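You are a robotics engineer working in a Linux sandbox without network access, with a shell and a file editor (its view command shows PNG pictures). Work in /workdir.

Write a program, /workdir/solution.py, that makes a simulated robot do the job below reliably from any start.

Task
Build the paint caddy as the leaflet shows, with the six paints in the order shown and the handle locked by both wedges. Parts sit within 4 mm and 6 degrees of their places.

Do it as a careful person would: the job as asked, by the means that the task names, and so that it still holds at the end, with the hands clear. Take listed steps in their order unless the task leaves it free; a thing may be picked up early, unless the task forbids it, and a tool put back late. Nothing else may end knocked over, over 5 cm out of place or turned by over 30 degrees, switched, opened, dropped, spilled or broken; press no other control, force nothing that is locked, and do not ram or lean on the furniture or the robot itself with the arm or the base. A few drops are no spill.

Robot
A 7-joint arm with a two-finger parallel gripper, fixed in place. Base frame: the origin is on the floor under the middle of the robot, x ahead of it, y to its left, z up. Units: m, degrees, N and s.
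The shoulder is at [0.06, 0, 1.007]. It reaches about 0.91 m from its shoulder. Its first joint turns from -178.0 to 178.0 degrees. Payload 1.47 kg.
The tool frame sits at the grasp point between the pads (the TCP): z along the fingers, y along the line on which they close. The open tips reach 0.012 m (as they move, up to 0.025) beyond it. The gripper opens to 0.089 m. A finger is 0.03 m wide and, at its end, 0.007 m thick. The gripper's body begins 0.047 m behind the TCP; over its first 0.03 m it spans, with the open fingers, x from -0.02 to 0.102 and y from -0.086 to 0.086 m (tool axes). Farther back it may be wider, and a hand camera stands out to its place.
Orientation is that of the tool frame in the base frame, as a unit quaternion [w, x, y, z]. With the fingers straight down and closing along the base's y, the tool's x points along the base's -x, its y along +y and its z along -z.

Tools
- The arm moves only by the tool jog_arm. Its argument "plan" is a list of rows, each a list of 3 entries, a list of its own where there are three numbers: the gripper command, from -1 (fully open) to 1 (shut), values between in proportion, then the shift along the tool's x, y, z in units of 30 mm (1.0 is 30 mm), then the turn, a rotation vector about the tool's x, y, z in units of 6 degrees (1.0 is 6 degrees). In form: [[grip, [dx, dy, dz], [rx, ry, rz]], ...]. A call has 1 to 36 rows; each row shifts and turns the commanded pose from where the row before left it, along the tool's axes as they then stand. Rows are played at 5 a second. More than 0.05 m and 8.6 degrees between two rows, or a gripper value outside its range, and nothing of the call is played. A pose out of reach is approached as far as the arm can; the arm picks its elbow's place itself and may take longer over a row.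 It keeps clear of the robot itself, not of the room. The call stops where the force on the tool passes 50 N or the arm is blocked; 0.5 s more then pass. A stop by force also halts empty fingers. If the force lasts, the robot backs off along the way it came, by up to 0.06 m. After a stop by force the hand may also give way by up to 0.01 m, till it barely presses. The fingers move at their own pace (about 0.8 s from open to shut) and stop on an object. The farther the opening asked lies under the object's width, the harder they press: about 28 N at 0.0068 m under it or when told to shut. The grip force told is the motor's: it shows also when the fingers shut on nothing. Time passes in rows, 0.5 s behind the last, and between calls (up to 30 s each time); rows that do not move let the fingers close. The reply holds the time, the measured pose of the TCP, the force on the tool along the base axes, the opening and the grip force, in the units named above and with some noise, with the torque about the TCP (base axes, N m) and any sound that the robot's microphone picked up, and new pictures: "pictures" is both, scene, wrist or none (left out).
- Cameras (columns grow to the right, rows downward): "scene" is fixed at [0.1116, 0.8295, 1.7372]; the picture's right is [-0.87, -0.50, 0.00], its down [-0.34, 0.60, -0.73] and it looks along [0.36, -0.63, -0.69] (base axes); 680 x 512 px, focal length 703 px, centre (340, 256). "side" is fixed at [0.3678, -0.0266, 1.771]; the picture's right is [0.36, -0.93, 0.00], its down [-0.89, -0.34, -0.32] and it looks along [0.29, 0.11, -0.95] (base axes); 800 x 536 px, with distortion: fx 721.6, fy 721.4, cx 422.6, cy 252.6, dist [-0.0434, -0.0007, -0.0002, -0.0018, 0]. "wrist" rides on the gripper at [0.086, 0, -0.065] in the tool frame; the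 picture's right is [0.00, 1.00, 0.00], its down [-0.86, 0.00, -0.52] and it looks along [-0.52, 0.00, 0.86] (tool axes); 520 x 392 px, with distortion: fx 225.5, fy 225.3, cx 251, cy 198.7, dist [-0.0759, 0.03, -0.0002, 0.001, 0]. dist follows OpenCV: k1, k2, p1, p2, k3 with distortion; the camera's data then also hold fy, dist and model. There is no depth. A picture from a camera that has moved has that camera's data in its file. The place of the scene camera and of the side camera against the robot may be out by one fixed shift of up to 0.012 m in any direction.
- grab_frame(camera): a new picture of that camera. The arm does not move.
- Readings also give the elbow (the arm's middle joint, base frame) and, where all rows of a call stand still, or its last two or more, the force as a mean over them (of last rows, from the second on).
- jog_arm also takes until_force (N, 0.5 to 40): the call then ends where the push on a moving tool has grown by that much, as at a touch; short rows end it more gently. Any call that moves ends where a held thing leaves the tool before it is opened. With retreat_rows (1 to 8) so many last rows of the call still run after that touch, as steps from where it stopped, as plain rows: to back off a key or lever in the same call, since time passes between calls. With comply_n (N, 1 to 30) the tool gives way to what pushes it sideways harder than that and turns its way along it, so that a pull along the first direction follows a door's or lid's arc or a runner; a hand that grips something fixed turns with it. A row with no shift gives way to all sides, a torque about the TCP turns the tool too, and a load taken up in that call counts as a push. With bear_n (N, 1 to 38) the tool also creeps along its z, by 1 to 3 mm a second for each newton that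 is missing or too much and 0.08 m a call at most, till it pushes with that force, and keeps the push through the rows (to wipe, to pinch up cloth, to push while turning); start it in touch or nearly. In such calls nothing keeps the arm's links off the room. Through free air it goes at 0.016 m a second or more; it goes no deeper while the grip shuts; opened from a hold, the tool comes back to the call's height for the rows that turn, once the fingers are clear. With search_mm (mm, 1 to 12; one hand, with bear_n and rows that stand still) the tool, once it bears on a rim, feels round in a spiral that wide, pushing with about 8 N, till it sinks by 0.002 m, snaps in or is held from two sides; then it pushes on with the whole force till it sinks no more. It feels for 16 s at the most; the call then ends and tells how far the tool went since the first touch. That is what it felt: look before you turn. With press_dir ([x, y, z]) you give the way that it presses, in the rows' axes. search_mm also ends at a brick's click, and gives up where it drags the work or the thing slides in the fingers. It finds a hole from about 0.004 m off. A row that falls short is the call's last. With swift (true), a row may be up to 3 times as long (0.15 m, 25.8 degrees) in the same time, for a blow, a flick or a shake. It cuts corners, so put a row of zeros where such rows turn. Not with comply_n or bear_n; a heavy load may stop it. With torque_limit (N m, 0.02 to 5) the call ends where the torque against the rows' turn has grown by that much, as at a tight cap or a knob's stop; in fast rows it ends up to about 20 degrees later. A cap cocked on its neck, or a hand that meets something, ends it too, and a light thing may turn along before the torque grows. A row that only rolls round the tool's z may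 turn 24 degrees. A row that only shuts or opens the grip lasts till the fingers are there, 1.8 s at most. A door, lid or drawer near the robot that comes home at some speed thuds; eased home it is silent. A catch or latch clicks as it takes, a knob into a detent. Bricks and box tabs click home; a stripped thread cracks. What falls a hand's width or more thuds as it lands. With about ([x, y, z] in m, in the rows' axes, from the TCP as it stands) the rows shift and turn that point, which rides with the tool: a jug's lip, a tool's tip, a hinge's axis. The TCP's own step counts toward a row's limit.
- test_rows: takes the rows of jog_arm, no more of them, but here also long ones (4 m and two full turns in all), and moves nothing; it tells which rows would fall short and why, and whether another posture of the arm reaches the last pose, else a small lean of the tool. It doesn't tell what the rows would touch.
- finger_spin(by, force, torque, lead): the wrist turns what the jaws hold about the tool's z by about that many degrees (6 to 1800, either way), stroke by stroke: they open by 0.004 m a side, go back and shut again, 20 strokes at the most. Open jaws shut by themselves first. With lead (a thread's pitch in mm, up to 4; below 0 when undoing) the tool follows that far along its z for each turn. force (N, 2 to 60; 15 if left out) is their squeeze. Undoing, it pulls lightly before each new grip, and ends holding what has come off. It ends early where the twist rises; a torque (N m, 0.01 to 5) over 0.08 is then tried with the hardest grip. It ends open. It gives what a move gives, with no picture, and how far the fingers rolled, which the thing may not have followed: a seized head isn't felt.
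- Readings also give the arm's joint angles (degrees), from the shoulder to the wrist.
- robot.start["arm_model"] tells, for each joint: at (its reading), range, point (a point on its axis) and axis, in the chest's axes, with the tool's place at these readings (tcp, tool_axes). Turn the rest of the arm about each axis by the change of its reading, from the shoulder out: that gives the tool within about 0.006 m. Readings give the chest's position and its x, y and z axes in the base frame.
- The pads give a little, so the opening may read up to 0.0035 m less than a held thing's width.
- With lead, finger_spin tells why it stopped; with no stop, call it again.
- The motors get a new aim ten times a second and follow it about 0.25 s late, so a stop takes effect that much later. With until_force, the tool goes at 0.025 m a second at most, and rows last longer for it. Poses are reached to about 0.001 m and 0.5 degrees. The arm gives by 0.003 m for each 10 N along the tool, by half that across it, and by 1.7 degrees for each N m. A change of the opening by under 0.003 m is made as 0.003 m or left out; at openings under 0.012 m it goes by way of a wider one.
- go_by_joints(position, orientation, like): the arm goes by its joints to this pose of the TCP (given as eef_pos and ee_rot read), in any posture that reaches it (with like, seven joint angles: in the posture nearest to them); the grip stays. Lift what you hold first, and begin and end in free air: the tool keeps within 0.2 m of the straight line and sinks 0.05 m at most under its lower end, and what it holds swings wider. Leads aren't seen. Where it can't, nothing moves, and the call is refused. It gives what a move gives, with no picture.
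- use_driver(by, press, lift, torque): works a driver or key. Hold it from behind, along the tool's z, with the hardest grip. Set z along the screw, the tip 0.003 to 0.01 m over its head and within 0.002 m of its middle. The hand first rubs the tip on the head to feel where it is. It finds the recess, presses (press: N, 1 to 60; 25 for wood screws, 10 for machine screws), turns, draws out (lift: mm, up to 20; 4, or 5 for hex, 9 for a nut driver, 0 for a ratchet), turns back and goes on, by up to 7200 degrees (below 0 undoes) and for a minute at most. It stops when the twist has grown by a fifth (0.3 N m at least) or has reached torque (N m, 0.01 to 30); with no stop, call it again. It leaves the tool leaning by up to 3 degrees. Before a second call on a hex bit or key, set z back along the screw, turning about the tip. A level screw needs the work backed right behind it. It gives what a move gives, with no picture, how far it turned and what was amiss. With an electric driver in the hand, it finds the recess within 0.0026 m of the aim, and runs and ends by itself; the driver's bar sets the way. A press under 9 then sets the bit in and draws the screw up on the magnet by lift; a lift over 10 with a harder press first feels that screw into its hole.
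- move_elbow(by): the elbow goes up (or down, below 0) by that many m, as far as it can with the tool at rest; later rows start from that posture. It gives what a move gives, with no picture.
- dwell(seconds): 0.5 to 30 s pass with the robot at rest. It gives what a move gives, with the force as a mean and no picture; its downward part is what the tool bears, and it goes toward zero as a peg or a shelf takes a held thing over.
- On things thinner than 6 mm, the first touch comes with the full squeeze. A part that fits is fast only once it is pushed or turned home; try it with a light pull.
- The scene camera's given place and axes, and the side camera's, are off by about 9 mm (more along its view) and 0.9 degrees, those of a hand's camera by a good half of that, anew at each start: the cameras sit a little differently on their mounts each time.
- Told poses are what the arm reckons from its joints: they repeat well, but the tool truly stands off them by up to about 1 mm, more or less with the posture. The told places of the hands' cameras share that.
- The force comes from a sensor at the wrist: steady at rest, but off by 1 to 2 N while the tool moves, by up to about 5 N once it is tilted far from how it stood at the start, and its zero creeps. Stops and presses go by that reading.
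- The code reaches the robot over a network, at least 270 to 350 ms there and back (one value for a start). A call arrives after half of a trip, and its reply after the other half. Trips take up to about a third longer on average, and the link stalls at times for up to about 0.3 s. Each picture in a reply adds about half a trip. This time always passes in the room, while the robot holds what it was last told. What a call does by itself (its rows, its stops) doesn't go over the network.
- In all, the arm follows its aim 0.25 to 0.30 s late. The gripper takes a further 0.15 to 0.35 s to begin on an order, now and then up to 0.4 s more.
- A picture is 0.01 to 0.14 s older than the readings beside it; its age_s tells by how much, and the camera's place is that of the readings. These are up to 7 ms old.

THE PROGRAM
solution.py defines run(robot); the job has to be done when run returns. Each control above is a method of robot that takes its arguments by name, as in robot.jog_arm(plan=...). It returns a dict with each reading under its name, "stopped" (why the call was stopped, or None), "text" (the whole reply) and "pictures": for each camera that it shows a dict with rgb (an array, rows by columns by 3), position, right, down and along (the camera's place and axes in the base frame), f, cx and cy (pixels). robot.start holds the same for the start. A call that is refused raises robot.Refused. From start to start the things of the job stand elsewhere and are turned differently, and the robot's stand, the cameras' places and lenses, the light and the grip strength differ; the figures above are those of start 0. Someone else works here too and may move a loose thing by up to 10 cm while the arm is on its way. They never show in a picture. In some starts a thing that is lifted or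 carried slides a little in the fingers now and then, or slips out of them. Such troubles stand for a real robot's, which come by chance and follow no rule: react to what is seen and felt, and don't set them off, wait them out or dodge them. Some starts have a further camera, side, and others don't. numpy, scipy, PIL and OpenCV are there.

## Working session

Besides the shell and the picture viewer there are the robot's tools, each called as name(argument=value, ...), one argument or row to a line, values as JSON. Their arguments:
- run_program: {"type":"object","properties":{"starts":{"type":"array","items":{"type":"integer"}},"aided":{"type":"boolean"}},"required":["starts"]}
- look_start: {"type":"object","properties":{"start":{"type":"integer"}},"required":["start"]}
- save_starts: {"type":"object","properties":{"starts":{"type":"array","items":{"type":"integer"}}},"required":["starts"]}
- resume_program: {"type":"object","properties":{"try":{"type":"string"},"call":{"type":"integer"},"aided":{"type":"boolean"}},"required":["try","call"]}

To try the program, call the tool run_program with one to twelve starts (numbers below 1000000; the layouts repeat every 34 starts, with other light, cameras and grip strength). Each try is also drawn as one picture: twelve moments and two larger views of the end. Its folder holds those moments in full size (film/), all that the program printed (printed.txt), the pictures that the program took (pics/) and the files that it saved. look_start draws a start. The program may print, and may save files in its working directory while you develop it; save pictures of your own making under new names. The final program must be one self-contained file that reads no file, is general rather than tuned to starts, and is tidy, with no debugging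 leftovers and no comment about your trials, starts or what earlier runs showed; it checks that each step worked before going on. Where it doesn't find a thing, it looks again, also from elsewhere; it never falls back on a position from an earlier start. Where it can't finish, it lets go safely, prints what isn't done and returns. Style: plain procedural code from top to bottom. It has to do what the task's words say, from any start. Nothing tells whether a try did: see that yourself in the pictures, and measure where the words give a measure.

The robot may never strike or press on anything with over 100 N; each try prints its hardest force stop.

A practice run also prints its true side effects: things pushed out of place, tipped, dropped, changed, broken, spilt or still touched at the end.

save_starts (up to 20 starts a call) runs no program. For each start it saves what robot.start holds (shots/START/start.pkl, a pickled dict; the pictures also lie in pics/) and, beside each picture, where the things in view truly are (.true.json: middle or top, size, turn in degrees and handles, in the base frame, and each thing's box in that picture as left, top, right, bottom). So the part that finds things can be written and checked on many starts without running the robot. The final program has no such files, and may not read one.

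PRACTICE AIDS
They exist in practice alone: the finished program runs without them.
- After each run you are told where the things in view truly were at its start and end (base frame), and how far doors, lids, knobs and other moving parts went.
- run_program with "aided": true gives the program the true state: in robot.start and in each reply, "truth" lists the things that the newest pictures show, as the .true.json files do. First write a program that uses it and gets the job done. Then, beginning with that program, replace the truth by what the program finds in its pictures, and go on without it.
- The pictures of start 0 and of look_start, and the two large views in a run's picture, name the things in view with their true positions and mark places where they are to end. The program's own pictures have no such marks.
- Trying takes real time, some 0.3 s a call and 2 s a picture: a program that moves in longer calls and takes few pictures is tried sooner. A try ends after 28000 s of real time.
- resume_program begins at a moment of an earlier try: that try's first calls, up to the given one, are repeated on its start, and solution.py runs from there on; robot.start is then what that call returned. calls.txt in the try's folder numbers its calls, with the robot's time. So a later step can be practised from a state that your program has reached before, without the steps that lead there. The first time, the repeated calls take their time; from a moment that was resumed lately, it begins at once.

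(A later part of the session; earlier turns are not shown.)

run_program(
  starts=[112,113,114,115,116,117,118,119,120,121,122],
)

```text
start 112: the program ran to its end; ended at 1213 s after 472 calls; force stops 0; side effects: none; picture: runs/038_start112/film.png
truly, at the start (base frame, m): caddy side middle [0.597, 0.415, 0.774], turned -90.0 degrees; caddy side middle [0.652, 0.415, 0.774], turned -90.0 degrees; caddy divider middle [0.707, 0.415, 0.774], turned -90.0 degrees; bottle deck middle [0.675, -0.095, 0.762], turned -90.0 degrees; sealed red paint middle [0.562, -0.165, 0.799], turned -82.0 degrees; sealed orange paint middle [0.492, -0.025, 0.799], turned -104.0 degrees; sealed yellow paint middle [0.562, -0.095, 0.799], turned -70.0 degrees; sealed green paint middle [0.492, -0.165, 0.799], turned -95.0 degrees; sealed blue paint middle [0.562, -0.025, 0.799], turned -78.0 degrees; sealed purple paint middle [0.492, -0.095, 0.799], turned -108.0 degrees; caddy handle middle [0.502, 0.16, 0.765], turned -90.0 degrees; handle wedge middle [0.507, 0.375, 0.778], turned -90.0 degrees; handle wedge middle [0.507, 0.45, 0.778], turned -90.0 degrees; caddy base middle [0.642, 0.16, 0.836], turned -90.0 degrees; paint caddy work board middle [0.597, 0.16, 0.757], turned -90.0 degrees
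truly, at the end (base frame, m): caddy side middle [0.596, 0.16, 0.783], turned -90.0 degrees; caddy side middle [0.69, 0.16, 0.783], turned -90.0 degrees; caddy divider middle [0.643, 0.161, 0.783], turned -90.0 degrees; bottle deck middle [0.644, 0.16, 0.812], turned -90.0 degrees; sealed red paint middle [0.621, 0.214, 0.808], turned -82.0 degrees; sealed orange paint middle [0.621, 0.16, 0.808], turned -104.0 degrees; sealed yellow paint middle [0.62, 0.106, 0.808], turned -70.0 degrees; sealed green paint middle [0.668, 0.214, 0.808], turned -100.0 degrees; sealed blue paint middle [0.668, 0.16, 0.808], turned -79.0 degrees; sealed purple paint middle [0.667, 0.106, 0.808], turned -103.0 degrees; caddy handle middle [0.643, 0.161, 0.905], turned -90.0 degrees; handle wedge middle [0.642, 0.061, 0.914], turned -90.0 degrees; handle wedge middle [0.642, 0.26, 0.914], turned -90.0 degrees; caddy base middle [0.643, 0.16, 0.836], turned -90.0 degrees; paint caddy work board middle [0.597, 0.16, 0.757], turned -90.0 degrees; paint caddy leaflet middle [0.929, 0.233, 0.873], turned -85.0 degrees
green paint: it slipped out of the fingers
handle: it jams in the windows
The caddy is built.

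start 113: the program ran to its end; ended at 1498 s after 568 calls; force stops 0; side effects: none; picture: runs/038_start113/film.png
truly, at the start (base frame, m): caddy side middle [0.547, 0.365, 0.774], turned -90.0 degrees; caddy side middle [0.602, 0.365, 0.774], turned -90.0 degrees; caddy divider middle [0.657, 0.365, 0.774], turned -90.0 degrees; bottle deck middle [0.625, -0.145, 0.762], turned -90.0 degrees; sealed red paint middle [0.512, -0.215, 0.799], turned -82.0 degrees; sealed orange paint middle [0.442, -0.075, 0.799], turned -104.0 degrees; sealed yellow paint middle [0.512, -0.145, 0.799], turned -70.0 degrees; sealed green paint middle [0.442, -0.215, 0.799], turned -95.0 degrees; sealed blue paint middle [0.512, -0.075, 0.799], turned -78.0 degrees; sealed purple paint middle [0.442, -0.145, 0.799], turned -108.0 degrees; caddy handle middle [0.452, 0.11, 0.765], turned -90.0 degrees; handle wedge middle [0.457, 0.325, 0.778], turned -90.0 degrees; handle wedge middle [0.457, 0.4, 0.778], turned -90.0 degrees
truly, at the end (base frame, m): caddy side middle [0.544, 0.111, 0.783], turned -90.0 degrees; caddy side middle [0.638, 0.11, 0.783], turned -90.0 degrees; caddy divider middle [0.591, 0.111, 0.783], turned -90.0 degrees; bottle deck middle [0.591, 0.11, 0.812], turned -91.0 degrees; sealed red paint middle [0.568, 0.163, 0.808], turned -82.0 degrees; sealed orange paint middle [0.569, 0.11, 0.808], turned -104.0 degrees; sealed yellow paint middle [0.568, 0.056, 0.808], turned -70.0 degrees; sealed green paint middle [0.614, 0.164, 0.808], turned -96.0 degrees; sealed blue paint middle [0.615, 0.11, 0.808], turned -78.0 degrees; sealed purple paint middle [0.613, 0.057, 0.808], turned -108.0 degrees; caddy handle middle [0.591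, 0.111, 0.905], turned -91.0 degrees; handle wedge middle [0.59, 0.012, 0.914], turned -91.0 degrees; handle wedge middle [0.592, 0.21, 0.914], turned 90.0 degrees; caddy base middle [0.591, 0.111, 0.836], turned -90.0 degrees; paint caddy work board middle [0.547, 0.11, 0.757], turned -90.0 degrees; paint caddy leaflet middle [0.893, 0.125, 0.873], turned -72.0 degrees
left wedge: it slipped out of the fingers
left wedge: it slipped out of the fingers
left wedge: there is no room to take it
left wedge: there is no room to take it
left wedge: there is no room to take it
right wedge: it slipped out of the fingers
The caddy is built.

start 114: the program ran to its end; ended at 1181 s after 453 calls; force stops 0; side effects: none; picture: runs/038_start114/film.png
truly, at the start (base frame, m): caddy side middle [0.647, 0.315, 0.774], turned -90.0 degrees; caddy side middle [0.702, 0.315, 0.774], turned -90.0 degrees; caddy divider middle [0.757, 0.315, 0.774], turned -90.0 degrees; bottle deck middle [0.725, -0.195, 0.762], turned -90.0 degrees; sealed red paint middle [0.612, -0.265, 0.799], turned -82.0 degrees; sealed orange paint middle [0.542, -0.125, 0.799], turned -104.0 degrees; sealed yellow paint middle [0.612, -0.195, 0.799], turned -70.0 degrees; sealed green paint middle [0.542, -0.265, 0.799], turned -95.0 degrees; sealed blue paint middle [0.612, -0.125, 0.799], turned -78.0 degrees; sealed purple paint middle [0.542, -0.195, 0.799], turned -108.0 degrees; caddy handle middle [0.552, 0.06, 0.765], turned -90.0 degrees; handle wedge middle [0.557, 0.275, 0.778], turned -90.0 degrees; handle wedge middle [0.557, 0.35, 0.778], turned -90.0 degrees
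truly, at the end (base frame, m): caddy side middle [0.646, 0.061, 0.783], turned -90.0 degrees; caddy side middle [0.739, 0.061, 0.783], turned -90.0 degrees; caddy divider middle [0.692, 0.062, 0.783], turned -90.0 degrees; bottle deck middle [0.692, 0.061, 0.812], turned -90.0 degrees; sealed red paint middle [0.669, 0.115, 0.808], turned -81.0 degrees; sealed orange paint middle [0.669, 0.061, 0.808], turned -104.0 degrees; sealed yellow paint middle [0.67, 0.008, 0.808], turned -69.0 degrees; sealed green paint middle [0.714, 0.115, 0.808], turned -97.0 degrees; sealed blue paint middle [0.716, 0.061, 0.808], turned -78.0 degrees; sealed purple paint middle [0.716, 0.007, 0.808], turned -108.0 degrees; caddy handle middle [0.692, 0.062, 0.905], turned -90.0 degrees; handle wedge middle [0.692, -0.037, 0.914], turned -89.0 degrees; handle wedge middle [0.692, 0.162, 0.914], turned -90.0 degrees; caddy base middle [0.692, 0.061, 0.836], turned -90.0 degrees; paint caddy work board middle [0.647, 0.06, 0.757], turned -90.0 degrees; paint caddy leaflet middle [0.99, 0.066, 0.873], turned -98.0 degrees
divider: it does not go in
handle: it jams in the windows
The caddy is built.

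start 115: the program ran to its end; ended at 1161 s after 434 calls; force stops 0; side effects: none; picture: runs/038_start115/film.png
truly, at the start (base frame, m): caddy side middle [0.597, 0.365, 0.774], turned -90.0 degrees; caddy side middle [0.652, 0.365, 0.774], turned -90.0 degrees; caddy divider middle [0.707, 0.365, 0.774], turned -90.0 degrees; bottle deck middle [0.675, -0.145, 0.762], turned -90.0 degrees; sealed red paint middle [0.562, -0.215, 0.799], turned -82.0 degrees; sealed orange paint middle [0.492, -0.075, 0.799], turned -104.0 degrees; sealed yellow paint middle [0.562, -0.145, 0.799], turned -70.0 degrees; sealed green paint middle [0.492, -0.215, 0.799], turned -95.0 degrees; sealed blue paint middle [0.562, -0.075, 0.799], turned -78.0 degrees; sealed purple paint middle [0.492, -0.145, 0.799], turned -108.0 degrees; caddy handle middle [0.502, 0.11, 0.765], turned -90.0 degrees; handle wedge middle [0.507, 0.325, 0.778], turned -90.0 degrees; handle wedge middle [0.507, 0.4, 0.778], turned -90.0 degrees; caddy base middle [0.642, 0.11, 0.836], turned -90.0 degrees; paint caddy work board middle [0.597, 0.11, 0.757], turned -90.0 degrees
truly, at the end (base frame, m): caddy side middle [0.595, 0.11, 0.783], turned -90.0 degrees; caddy side middle [0.689, 0.109, 0.783], turned -90.0 degrees; caddy divider middle [0.642, 0.11, 0.783], turned -90.0 degrees; bottle deck middle [0.643, 0.109, 0.812], turned -90.0 degrees; sealed red paint middle [0.62, 0.163, 0.808], turned -82.0 degrees; sealed orange paint middle [0.62, 0.108, 0.808], turned -104.0 degrees; sealed yellow paint middle [0.619, 0.056, 0.808], turned -70.0 degrees; sealed green paint middle [0.666, 0.163, 0.808], turned -95.0 degrees; sealed blue paint middle [0.666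, 0.109, 0.808], turned -78.0 degrees; sealed purple paint middle [0.667, 0.056, 0.808], turned -108.0 degrees; caddy handle middle [0.642, 0.109, 0.905], turned -90.0 degrees; handle wedge middle [0.641, 0.01, 0.914], turned -90.0 degrees; handle wedge middle [0.642, 0.209, 0.914], turned -90.0 degrees; caddy base middle [0.642, 0.11, 0.836], turned -90.0 degrees; paint caddy work board middle [0.597, 0.11, 0.757], turned -90.0 degrees; paint caddy leaflet middle [0.919, -0.011, 0.873], turned -96.0 degrees
blue paint: it slipped out of the fingers
right wedge: it slipped out of the fingers
The caddy is built.

start 116: the program ran to its end; ended at 1051 s after 397 calls; force stops 0; side effects: none; picture: runs/038_start116/film.png
truly, at the start (base frame, m): caddy side middle [0.597, 0.315, 0.774], turned -90.0 degrees; caddy side middle [0.652, 0.315, 0.774], turned -90.0 degrees; caddy divider middle [0.707, 0.315, 0.774], turned -90.0 degrees; bottle deck middle [0.675, -0.195, 0.762], turned -90.0 degrees; sealed red paint middle [0.562, -0.265, 0.799], turned -82.0 degrees; sealed orange paint middle [0.492, -0.125, 0.799], turned -104.0 degrees; sealed yellow paint middle [0.562, -0.195, 0.799], turned -70.0 degrees; sealed green paint middle [0.492, -0.265, 0.799], turned -95.0 degrees; sealed blue paint middle [0.562, -0.125, 0.799], turned -78.0 degrees; sealed purple paint middle [0.492, -0.195, 0.799], turned -108.0 degrees; caddy handle middle [0.502, 0.06, 0.765], turned -90.0 degrees; handle wedge middle [0.507, 0.275, 0.778], turned -90.0 degrees; handle wedge middle [0.507, 0.35, 0.778], turned -90.0 degrees
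truly, at the end (base frame, m): caddy side middle [0.596, 0.06, 0.783], turned -90.0 degrees; caddy side middle [0.69, 0.061, 0.783], turned -90.0 degrees; caddy divider middle [0.643, 0.06, 0.783], turned -90.0 degrees; bottle deck middle [0.644, 0.061, 0.812], turned -90.0 degrees; sealed red paint middle [0.621, 0.115, 0.808], turned -81.0 degrees; sealed orange paint middle [0.621, 0.06, 0.808], turned -104.0 degrees; sealed yellow paint middle [0.62, 0.006, 0.808], turned -70.0 degrees; sealed green paint middle [0.668, 0.115, 0.808], turned -95.0 degrees; sealed blue paint middle [0.668, 0.061, 0.808], turned -78.0 degrees; sealed purple paint middle [0.667, 0.006, 0.808], turned -108.0 degrees; caddy handle middle [0.643, 0.059, 0.905], turned -90.0 degrees; handle wedge middle [0.642, -0.04, 0.914], turned -90.0 degrees; handle wedge middle [0.643, 0.159, 0.914], turned -90.0 degrees; caddy base middle [0.643, 0.06, 0.836], turned -90.0 degrees; paint caddy work board middle [0.597, 0.06, 0.757], turned -90.0 degrees; paint caddy leaflet middle [0.932, -0.04, 0.873], turned -95.0 degrees
back side: it has moved in the fingers
The caddy is built.

start 117: the program ran to its end; ended at 1009 s after 375 calls; force stops 0; side effects: none; picture: runs/038_start117/film.png
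truly, at the start (base frame, m): caddy side middle [0.597, 0.265, 0.774], turned -90.0 degrees; caddy side middle [0.652, 0.265, 0.774], turned -90.0 degrees; caddy divider middle [0.707, 0.265, 0.774], turned -90.0 degrees; bottle deck middle [0.675, -0.245, 0.762], turned -90.0 degrees; sealed red paint middle [0.562, -0.315, 0.799], turned -82.0 degrees; sealed orange paint middle [0.492, -0.175, 0.799], turned -104.0 degrees; sealed yellow paint middle [0.562, -0.245, 0.799], turned -70.0 degrees; sealed green paint middle [0.492, -0.315, 0.799], turned -95.0 degrees; sealed blue paint middle [0.562, -0.175, 0.799], turned -78.0 degrees; sealed purple paint middle [0.492, -0.245, 0.799], turned -108.0 degrees; caddy handle middle [0.502, 0.01, 0.765], turned -90.0 degrees; handle wedge middle [0.507, 0.225, 0.778], turned -90.0 degrees; handle wedge middle [0.507, 0.3, 0.778], turned -90.0 degrees; caddy base middle [0.642, 0.01, 0.836], turned -90.0 degrees; paint caddy work board middle [0.597, 0.01, 0.757], turned -90.0 degrees
truly, at the end (base frame, m): caddy side middle [0.595, 0.01, 0.783], turned -90.0 degrees; caddy side middle [0.69, 0.01, 0.783], turned -90.0 degrees; caddy divider middle [0.643, 0.01, 0.783], turned -90.0 degrees; bottle deck middle [0.643, 0.01, 0.812], turned -90.0 degrees; sealed red paint middle [0.62, 0.063, 0.808], turned -81.0 degrees; sealed orange paint middle [0.619, 0.01, 0.808], turned -104.0 degrees; sealed yellow paint middle [0.619, -0.044, 0.808], turned -70.0 degrees; sealed green paint middle [0.666, 0.064, 0.808], turned -95.0 degrees; sealed blue paint middle [0.667, 0.011, 0.808], turned -78.0 degrees; sealed purple paint middle [0.667, -0.044, 0.808], turned -108.0 degrees; caddy handle middle [0.643, 0.011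, 0.905], turned -90.0 degrees; handle wedge middle [0.642, -0.089, 0.914], turned -89.0 degrees; handle wedge middle [0.643, 0.11, 0.914], turned -90.0 degrees; caddy base middle [0.643, 0.01, 0.836], turned -90.0 degrees; paint caddy work board middle [0.597, 0.01, 0.757], turned -90.0 degrees; paint caddy leaflet middle [0.966, -0.069, 0.873], turned -83.0 degrees
The caddy is built.

start 118: the program ran to its end; ended at 1790 s after 663 calls; force stops 0; side effects: none; picture: runs/038_start118/film.png
truly, at the start (base frame, m): caddy side middle [0.647, 0.315, 0.774], turned -90.0 degrees; caddy side middle [0.702, 0.315, 0.774], turned -90.0 degrees; caddy divider middle [0.757, 0.315, 0.774], turned -90.0 degrees; bottle deck middle [0.725, -0.195, 0.762], turned -90.0 degrees; sealed red paint middle [0.612, -0.265, 0.799], turned -82.0 degrees; sealed orange paint middle [0.542, -0.125, 0.799], turned -104.0 degrees; sealed yellow paint middle [0.612, -0.195, 0.799], turned -70.0 degrees; sealed green paint middle [0.542, -0.265, 0.799], turned -95.0 degrees; sealed blue paint middle [0.612, -0.125, 0.799], turned -78.0 degrees; sealed purple paint middle [0.542, -0.195, 0.799], turned -108.0 degrees; caddy handle middle [0.552, 0.06, 0.765], turned -90.0 degrees; handle wedge middle [0.557, 0.275, 0.778], turned -90.0 degrees; handle wedge middle [0.557, 0.35, 0.778], turned -90.0 degrees; caddy base middle [0.692, 0.06, 0.836], turned -90.0 degrees; paint caddy work board middle [0.647, 0.06, 0.757], turned -90.0 degrees
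truly, at the end (base frame, m): caddy side middle [0.646, 0.058, 0.783], turned -90.0 degrees; caddy side middle [0.74, 0.058, 0.783], turned -90.0 degrees; caddy divider middle [0.693, 0.058, 0.783], turned -90.0 degrees; bottle deck middle [0.693, 0.058, 0.812], turned -90.0 degrees; sealed red paint middle [0.671, 0.112, 0.808], turned -82.0 degrees; sealed orange paint middle [0.67, 0.057, 0.808], turned -101.0 degrees; sealed yellow paint middle [0.67, 0.003, 0.808], turned -65.0 degrees; sealed green paint middle [0.717, 0.112, 0.808], turned -96.0 degrees; sealed blue paint middle [0.717, 0.059, 0.808], turned -79.0 degrees; sealed purple paint middle [0.717, 0.005, 0.808], turned -109.0 degrees; caddy handle middle [0.692, 0.058, 0.905], turned -90.0 degrees; handle wedge middle [0.692, -0.042, 0.914], turned -90.0 degrees; handle wedge middle [0.692, 0.157, 0.914], turned -90.0 degrees; caddy base middle [0.693, 0.059, 0.836], turned -90.0 degrees; paint caddy work board middle [0.647, 0.06, 0.757], turned -90.0 degrees; paint caddy leaflet middle [0.951, 0.004, 0.873], turned -97.0 degrees
back side: it slipped out of the fingers
back side: it met something on its way
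divider: it slipped out of the fingers
left wedge: the handle has slid in its windows
The caddy is built.

start 119: the program ran to its end; ended at 1062 s after 394 calls; force stops 0; side effects: none; picture: runs/038_start119/film.png
truly, at the start (base frame, m): caddy side middle [0.647, 0.365, 0.774], turned -90.0 degrees; caddy side middle [0.702, 0.365, 0.774], turned -90.0 degrees; caddy divider middle [0.757, 0.365, 0.774], turned -90.0 degrees; bottle deck middle [0.725, -0.145, 0.762], turned -90.0 degrees; sealed red paint middle [0.612, -0.215, 0.799], turned -82.0 degrees; sealed orange paint middle [0.542, -0.075, 0.799], turned -104.0 degrees; sealed yellow paint middle [0.612, -0.145, 0.799], turned -70.0 degrees; sealed green paint middle [0.542, -0.215, 0.799], turned -95.0 degrees; sealed blue paint middle [0.612, -0.075, 0.799], turned -78.0 degrees; sealed purple paint middle [0.542, -0.145, 0.799], turned -108.0 degrees; caddy handle middle [0.552, 0.11, 0.765], turned -90.0 degrees; handle wedge middle [0.557, 0.325, 0.778], turned -90.0 degrees; handle wedge middle [0.557, 0.4, 0.778], turned -90.0 degrees
truly, at the end (base frame, m): caddy side middle [0.645, 0.109, 0.783], turned -90.0 degrees; caddy side middle [0.739, 0.109, 0.783], turned -90.0 degrees; caddy divider middle [0.692, 0.108, 0.783], turned -90.0 degrees; bottle deck middle [0.692, 0.109, 0.812], turned -90.0 degrees; sealed red paint middle [0.669, 0.162, 0.808], turned -82.0 degrees; sealed orange paint middle [0.67, 0.109, 0.808], turned -104.0 degrees; sealed yellow paint middle [0.668, 0.055, 0.808], turned -69.0 degrees; sealed green paint middle [0.716, 0.164, 0.808], turned -95.0 degrees; sealed blue paint middle [0.715, 0.11, 0.808], turned -77.0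 degrees; sealed purple paint middle [0.717, 0.056, 0.808], turned -108.0 degrees; caddy handle middle [0.692, 0.109, 0.905], turned -89.0 degrees; handle wedge middle [0.693, 0.009, 0.914], turned -89.0 degrees; handle wedge middle [0.691, 0.209, 0.914], turned -90.0 degrees; caddy base middle [0.692, 0.109, 0.836], turned -90.0 degrees; paint caddy work board middle [0.647, 0.11, 0.757], turned -90.0 degrees; paint caddy leaflet middle [0.982, 0.053, 0.873], turned -82.0 degrees
The caddy is built.

start 120: the program ran to its end; ended at 1171 s after 455 calls; force stops 0; side effects: none; picture: runs/038_start120/film.png
truly, at the start (base frame, m): caddy side middle [0.597, 0.265, 0.774], turned -90.0 degrees; caddy side middle [0.652, 0.265, 0.774], turned -90.0 degrees; caddy divider middle [0.707, 0.265, 0.774], turned -90.0 degrees; bottle deck middle [0.675, -0.245, 0.762], turned -90.0 degrees; sealed red paint middle [0.562, -0.315, 0.799], turned -82.0 degrees; sealed orange paint middle [0.492, -0.175, 0.799], turned -104.0 degrees; sealed yellow paint middle [0.562, -0.245, 0.799], turned -70.0 degrees; sealed green paint middle [0.492, -0.315, 0.799], turned -95.0 degrees; sealed blue paint middle [0.562, -0.175, 0.799], turned -78.0 degrees; sealed purple paint middle [0.492, -0.245, 0.799], turned -108.0 degrees; caddy handle middle [0.502, 0.01, 0.765], turned -90.0 degrees; handle wedge middle [0.507, 0.225, 0.778], turned -90.0 degrees; handle wedge middle [0.507, 0.3, 0.778], turned -90.0 degrees; caddy base middle [0.642, 0.01, 0.836], turned -90.0 degrees; paint caddy work board middle [0.597, 0.01, 0.757], turned -90.0 degrees
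truly, at the end (base frame, m): caddy side middle [0.596, 0.01, 0.783], turned -90.0 degrees; caddy side middle [0.69, 0.011, 0.783], turned -90.0 degrees; caddy divider middle [0.643, 0.011, 0.783], turned -90.0 degrees; bottle deck middle [0.643, 0.01, 0.812], turned -90.0 degrees; sealed red paint middle [0.621, 0.064, 0.808], turned -82.0 degrees; sealed orange paint middle [0.62, 0.011, 0.808], turned -104.0 degrees; sealed yellow paint middle [0.62, -0.044, 0.808], turned -70.0 degrees; sealed green paint middle [0.667, 0.065, 0.808], turned -95.0 degrees; sealed blue paint middle [0.668, 0.011, 0.808], turned -78.0 degrees; sealed purple paint middle [0.668, -0.044, 0.808], turned -108.0 degrees; caddy handle middle [0.642, 0.01, 0.905], turned -90.0 degrees; handle wedge middle [0.643, -0.089, 0.914], turned -90.0 degrees; handle wedge middle [0.641, 0.11, 0.914], turned -90.0 degrees; caddy base middle [0.643, 0.011, 0.836], turned -90.0 degrees; paint caddy work board middle [0.597, 0.01, 0.757], turned -90.0 degrees; paint caddy leaflet middle [0.952, -0.083, 0.873], turned -80.0 degrees
The caddy is built.

start 121: the program ran to its end; ended at 1403 s after 530 calls; force stops 0; side effects: none; picture: runs/038_start121/film.png
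truly, at the start (base frame, m): caddy side middle [0.647, 0.315, 0.774], turned -90.0 degrees; caddy side middle [0.702, 0.315, 0.774], turned -90.0 degrees; caddy divider middle [0.757, 0.315, 0.774], turned -90.0 degrees; bottle deck middle [0.725, -0.195, 0.762], turned -90.0 degrees; sealed red paint middle [0.612, -0.265, 0.799], turned -82.0 degrees; sealed orange paint middle [0.542, -0.125, 0.799], turned -104.0 degrees; sealed yellow paint middle [0.612, -0.195, 0.799], turned -70.0 degrees; sealed green paint middle [0.542, -0.265, 0.799], turned -95.0 degrees; sealed blue paint middle [0.612, -0.125, 0.799], turned -78.0 degrees; sealed purple paint middle [0.542, -0.195, 0.799], turned -108.0 degrees; caddy handle middle [0.552, 0.06, 0.765], turned -90.0 degrees; handle wedge middle [0.557, 0.275, 0.778], turned -90.0 degrees; handle wedge middle [0.557, 0.35, 0.778], turned -90.0 degrees
truly, at the end (base frame, m): caddy side middle [0.644, 0.058, 0.783], turned -90.0 degrees; caddy side middle [0.738, 0.059, 0.783], turned -90.0 degrees; caddy divider middle [0.692, 0.059, 0.783], turned -90.0 degrees; bottle deck middle [0.691, 0.059, 0.812], turned -90.0 degrees; sealed red paint middle [0.669, 0.113, 0.808], turned -78.0 degrees; sealed orange paint middle [0.667, 0.06, 0.808], turned -104.0 degrees; sealed yellow paint middle [0.667, 0.005, 0.808], turned 22.0 degrees; sealed green paint middle [0.714, 0.114, 0.808], turned -96.0 degrees; sealed blue paint middle [0.715, 0.059, 0.808], turned -77.0 degrees; sealed purple paint middle [0.716, 0.006, 0.808], turned -107.0 degrees; caddy handle middle [0.691, 0.059, 0.905], turned -90.0 degrees; handle wedge middle [0.691, -0.041, 0.914], turned -90.0 degrees; handle wedge middle [0.69, 0.158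, 0.914], turned -90.0 degrees; caddy base middle [0.691, 0.059, 0.836], turned -90.0 degrees; paint caddy work board middle [0.647, 0.06, 0.757], turned -90.0 degrees; paint caddy leaflet middle [0.931, 0.098, 0.873], turned -87.0 degrees
front side: it slipped out of the fingers
red paint: it slipped out of the fingers
yellow paint: it slipped out of the fingers
left wedge: it slipped out of the fingers
The caddy is built.

start 122: the program ran to its end; ended at 1066 s after 396 calls; force stops 0; side effects: none; picture: runs/038_start122/film.png
truly, at the start (base frame, m): caddy side middle [0.647, 0.265, 0.774], turned -90.0 degrees; caddy side middle [0.702, 0.265, 0.774], turned -90.0 degrees; caddy divider middle [0.757, 0.265, 0.774], turned -90.0 degrees; bottle deck middle [0.725, -0.245, 0.762], turned -90.0 degrees; sealed red paint middle [0.612, -0.315, 0.799], turned -82.0 degrees; sealed orange paint middle [0.542, -0.175, 0.799], turned -104.0 degrees; sealed yellow paint middle [0.612, -0.245, 0.799], turned -70.0 degrees; sealed green paint middle [0.542, -0.315, 0.799], turned -95.0 degrees; sealed blue paint middle [0.612, -0.175, 0.799], turned -78.0 degrees; sealed purple paint middle [0.542, -0.245, 0.799], turned -108.0 degrees; caddy handle middle [0.552, 0.01, 0.765], turned -90.0 degrees; handle wedge middle [0.557, 0.225, 0.778], turned -90.0 degrees; handle wedge middle [0.557, 0.3, 0.778], turned -90.0 degrees; caddy base middle [0.692, 0.01, 0.836], turned -90.0 degrees; paint caddy work board middle [0.647, 0.01, 0.757], turned -90.0 degrees
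truly, at the end (base frame, m): caddy side middle [0.645, 0.011, 0.783], turned -90.0 degrees; caddy side middle [0.738, 0.01, 0.783], turned -90.0 degrees; caddy divider middle [0.692, 0.01, 0.783], turned -90.0 degrees; bottle deck middle [0.691, 0.011, 0.812], turned -90.0 degrees; sealed red paint middle [0.668, 0.064, 0.808], turned -83.0 degrees; sealed orange paint middle [0.668, 0.012, 0.808], turned -104.0 degrees; sealed yellow paint middle [0.666, -0.043, 0.808], turned -71.0 degrees; sealed green paint middle [0.714, 0.065, 0.808], turned -97.0 degrees; sealed blue paint middle [0.715, 0.011, 0.808], turned -78.0 degrees; sealed purple paint middle [0.713, -0.043, 0.808], turned -116.0 degrees; caddy handle middle [0.691, 0.01, 0.905], turned -90.0 degrees; handle wedge middle [0.69, -0.089, 0.914], turned -90.0 degrees; handle wedge middle [0.691, 0.11, 0.914], turned -91.0 degrees; caddy base middle [0.691, 0.01, 0.836], turned -90.0 degrees; paint caddy work board middle [0.647, 0.01, 0.757], turned -90.0 degrees; paint caddy leaflet middle [0.997, -0.089, 0.873], turned -97.0 degrees
front side: it has moved in the fingers
The caddy is built.
```

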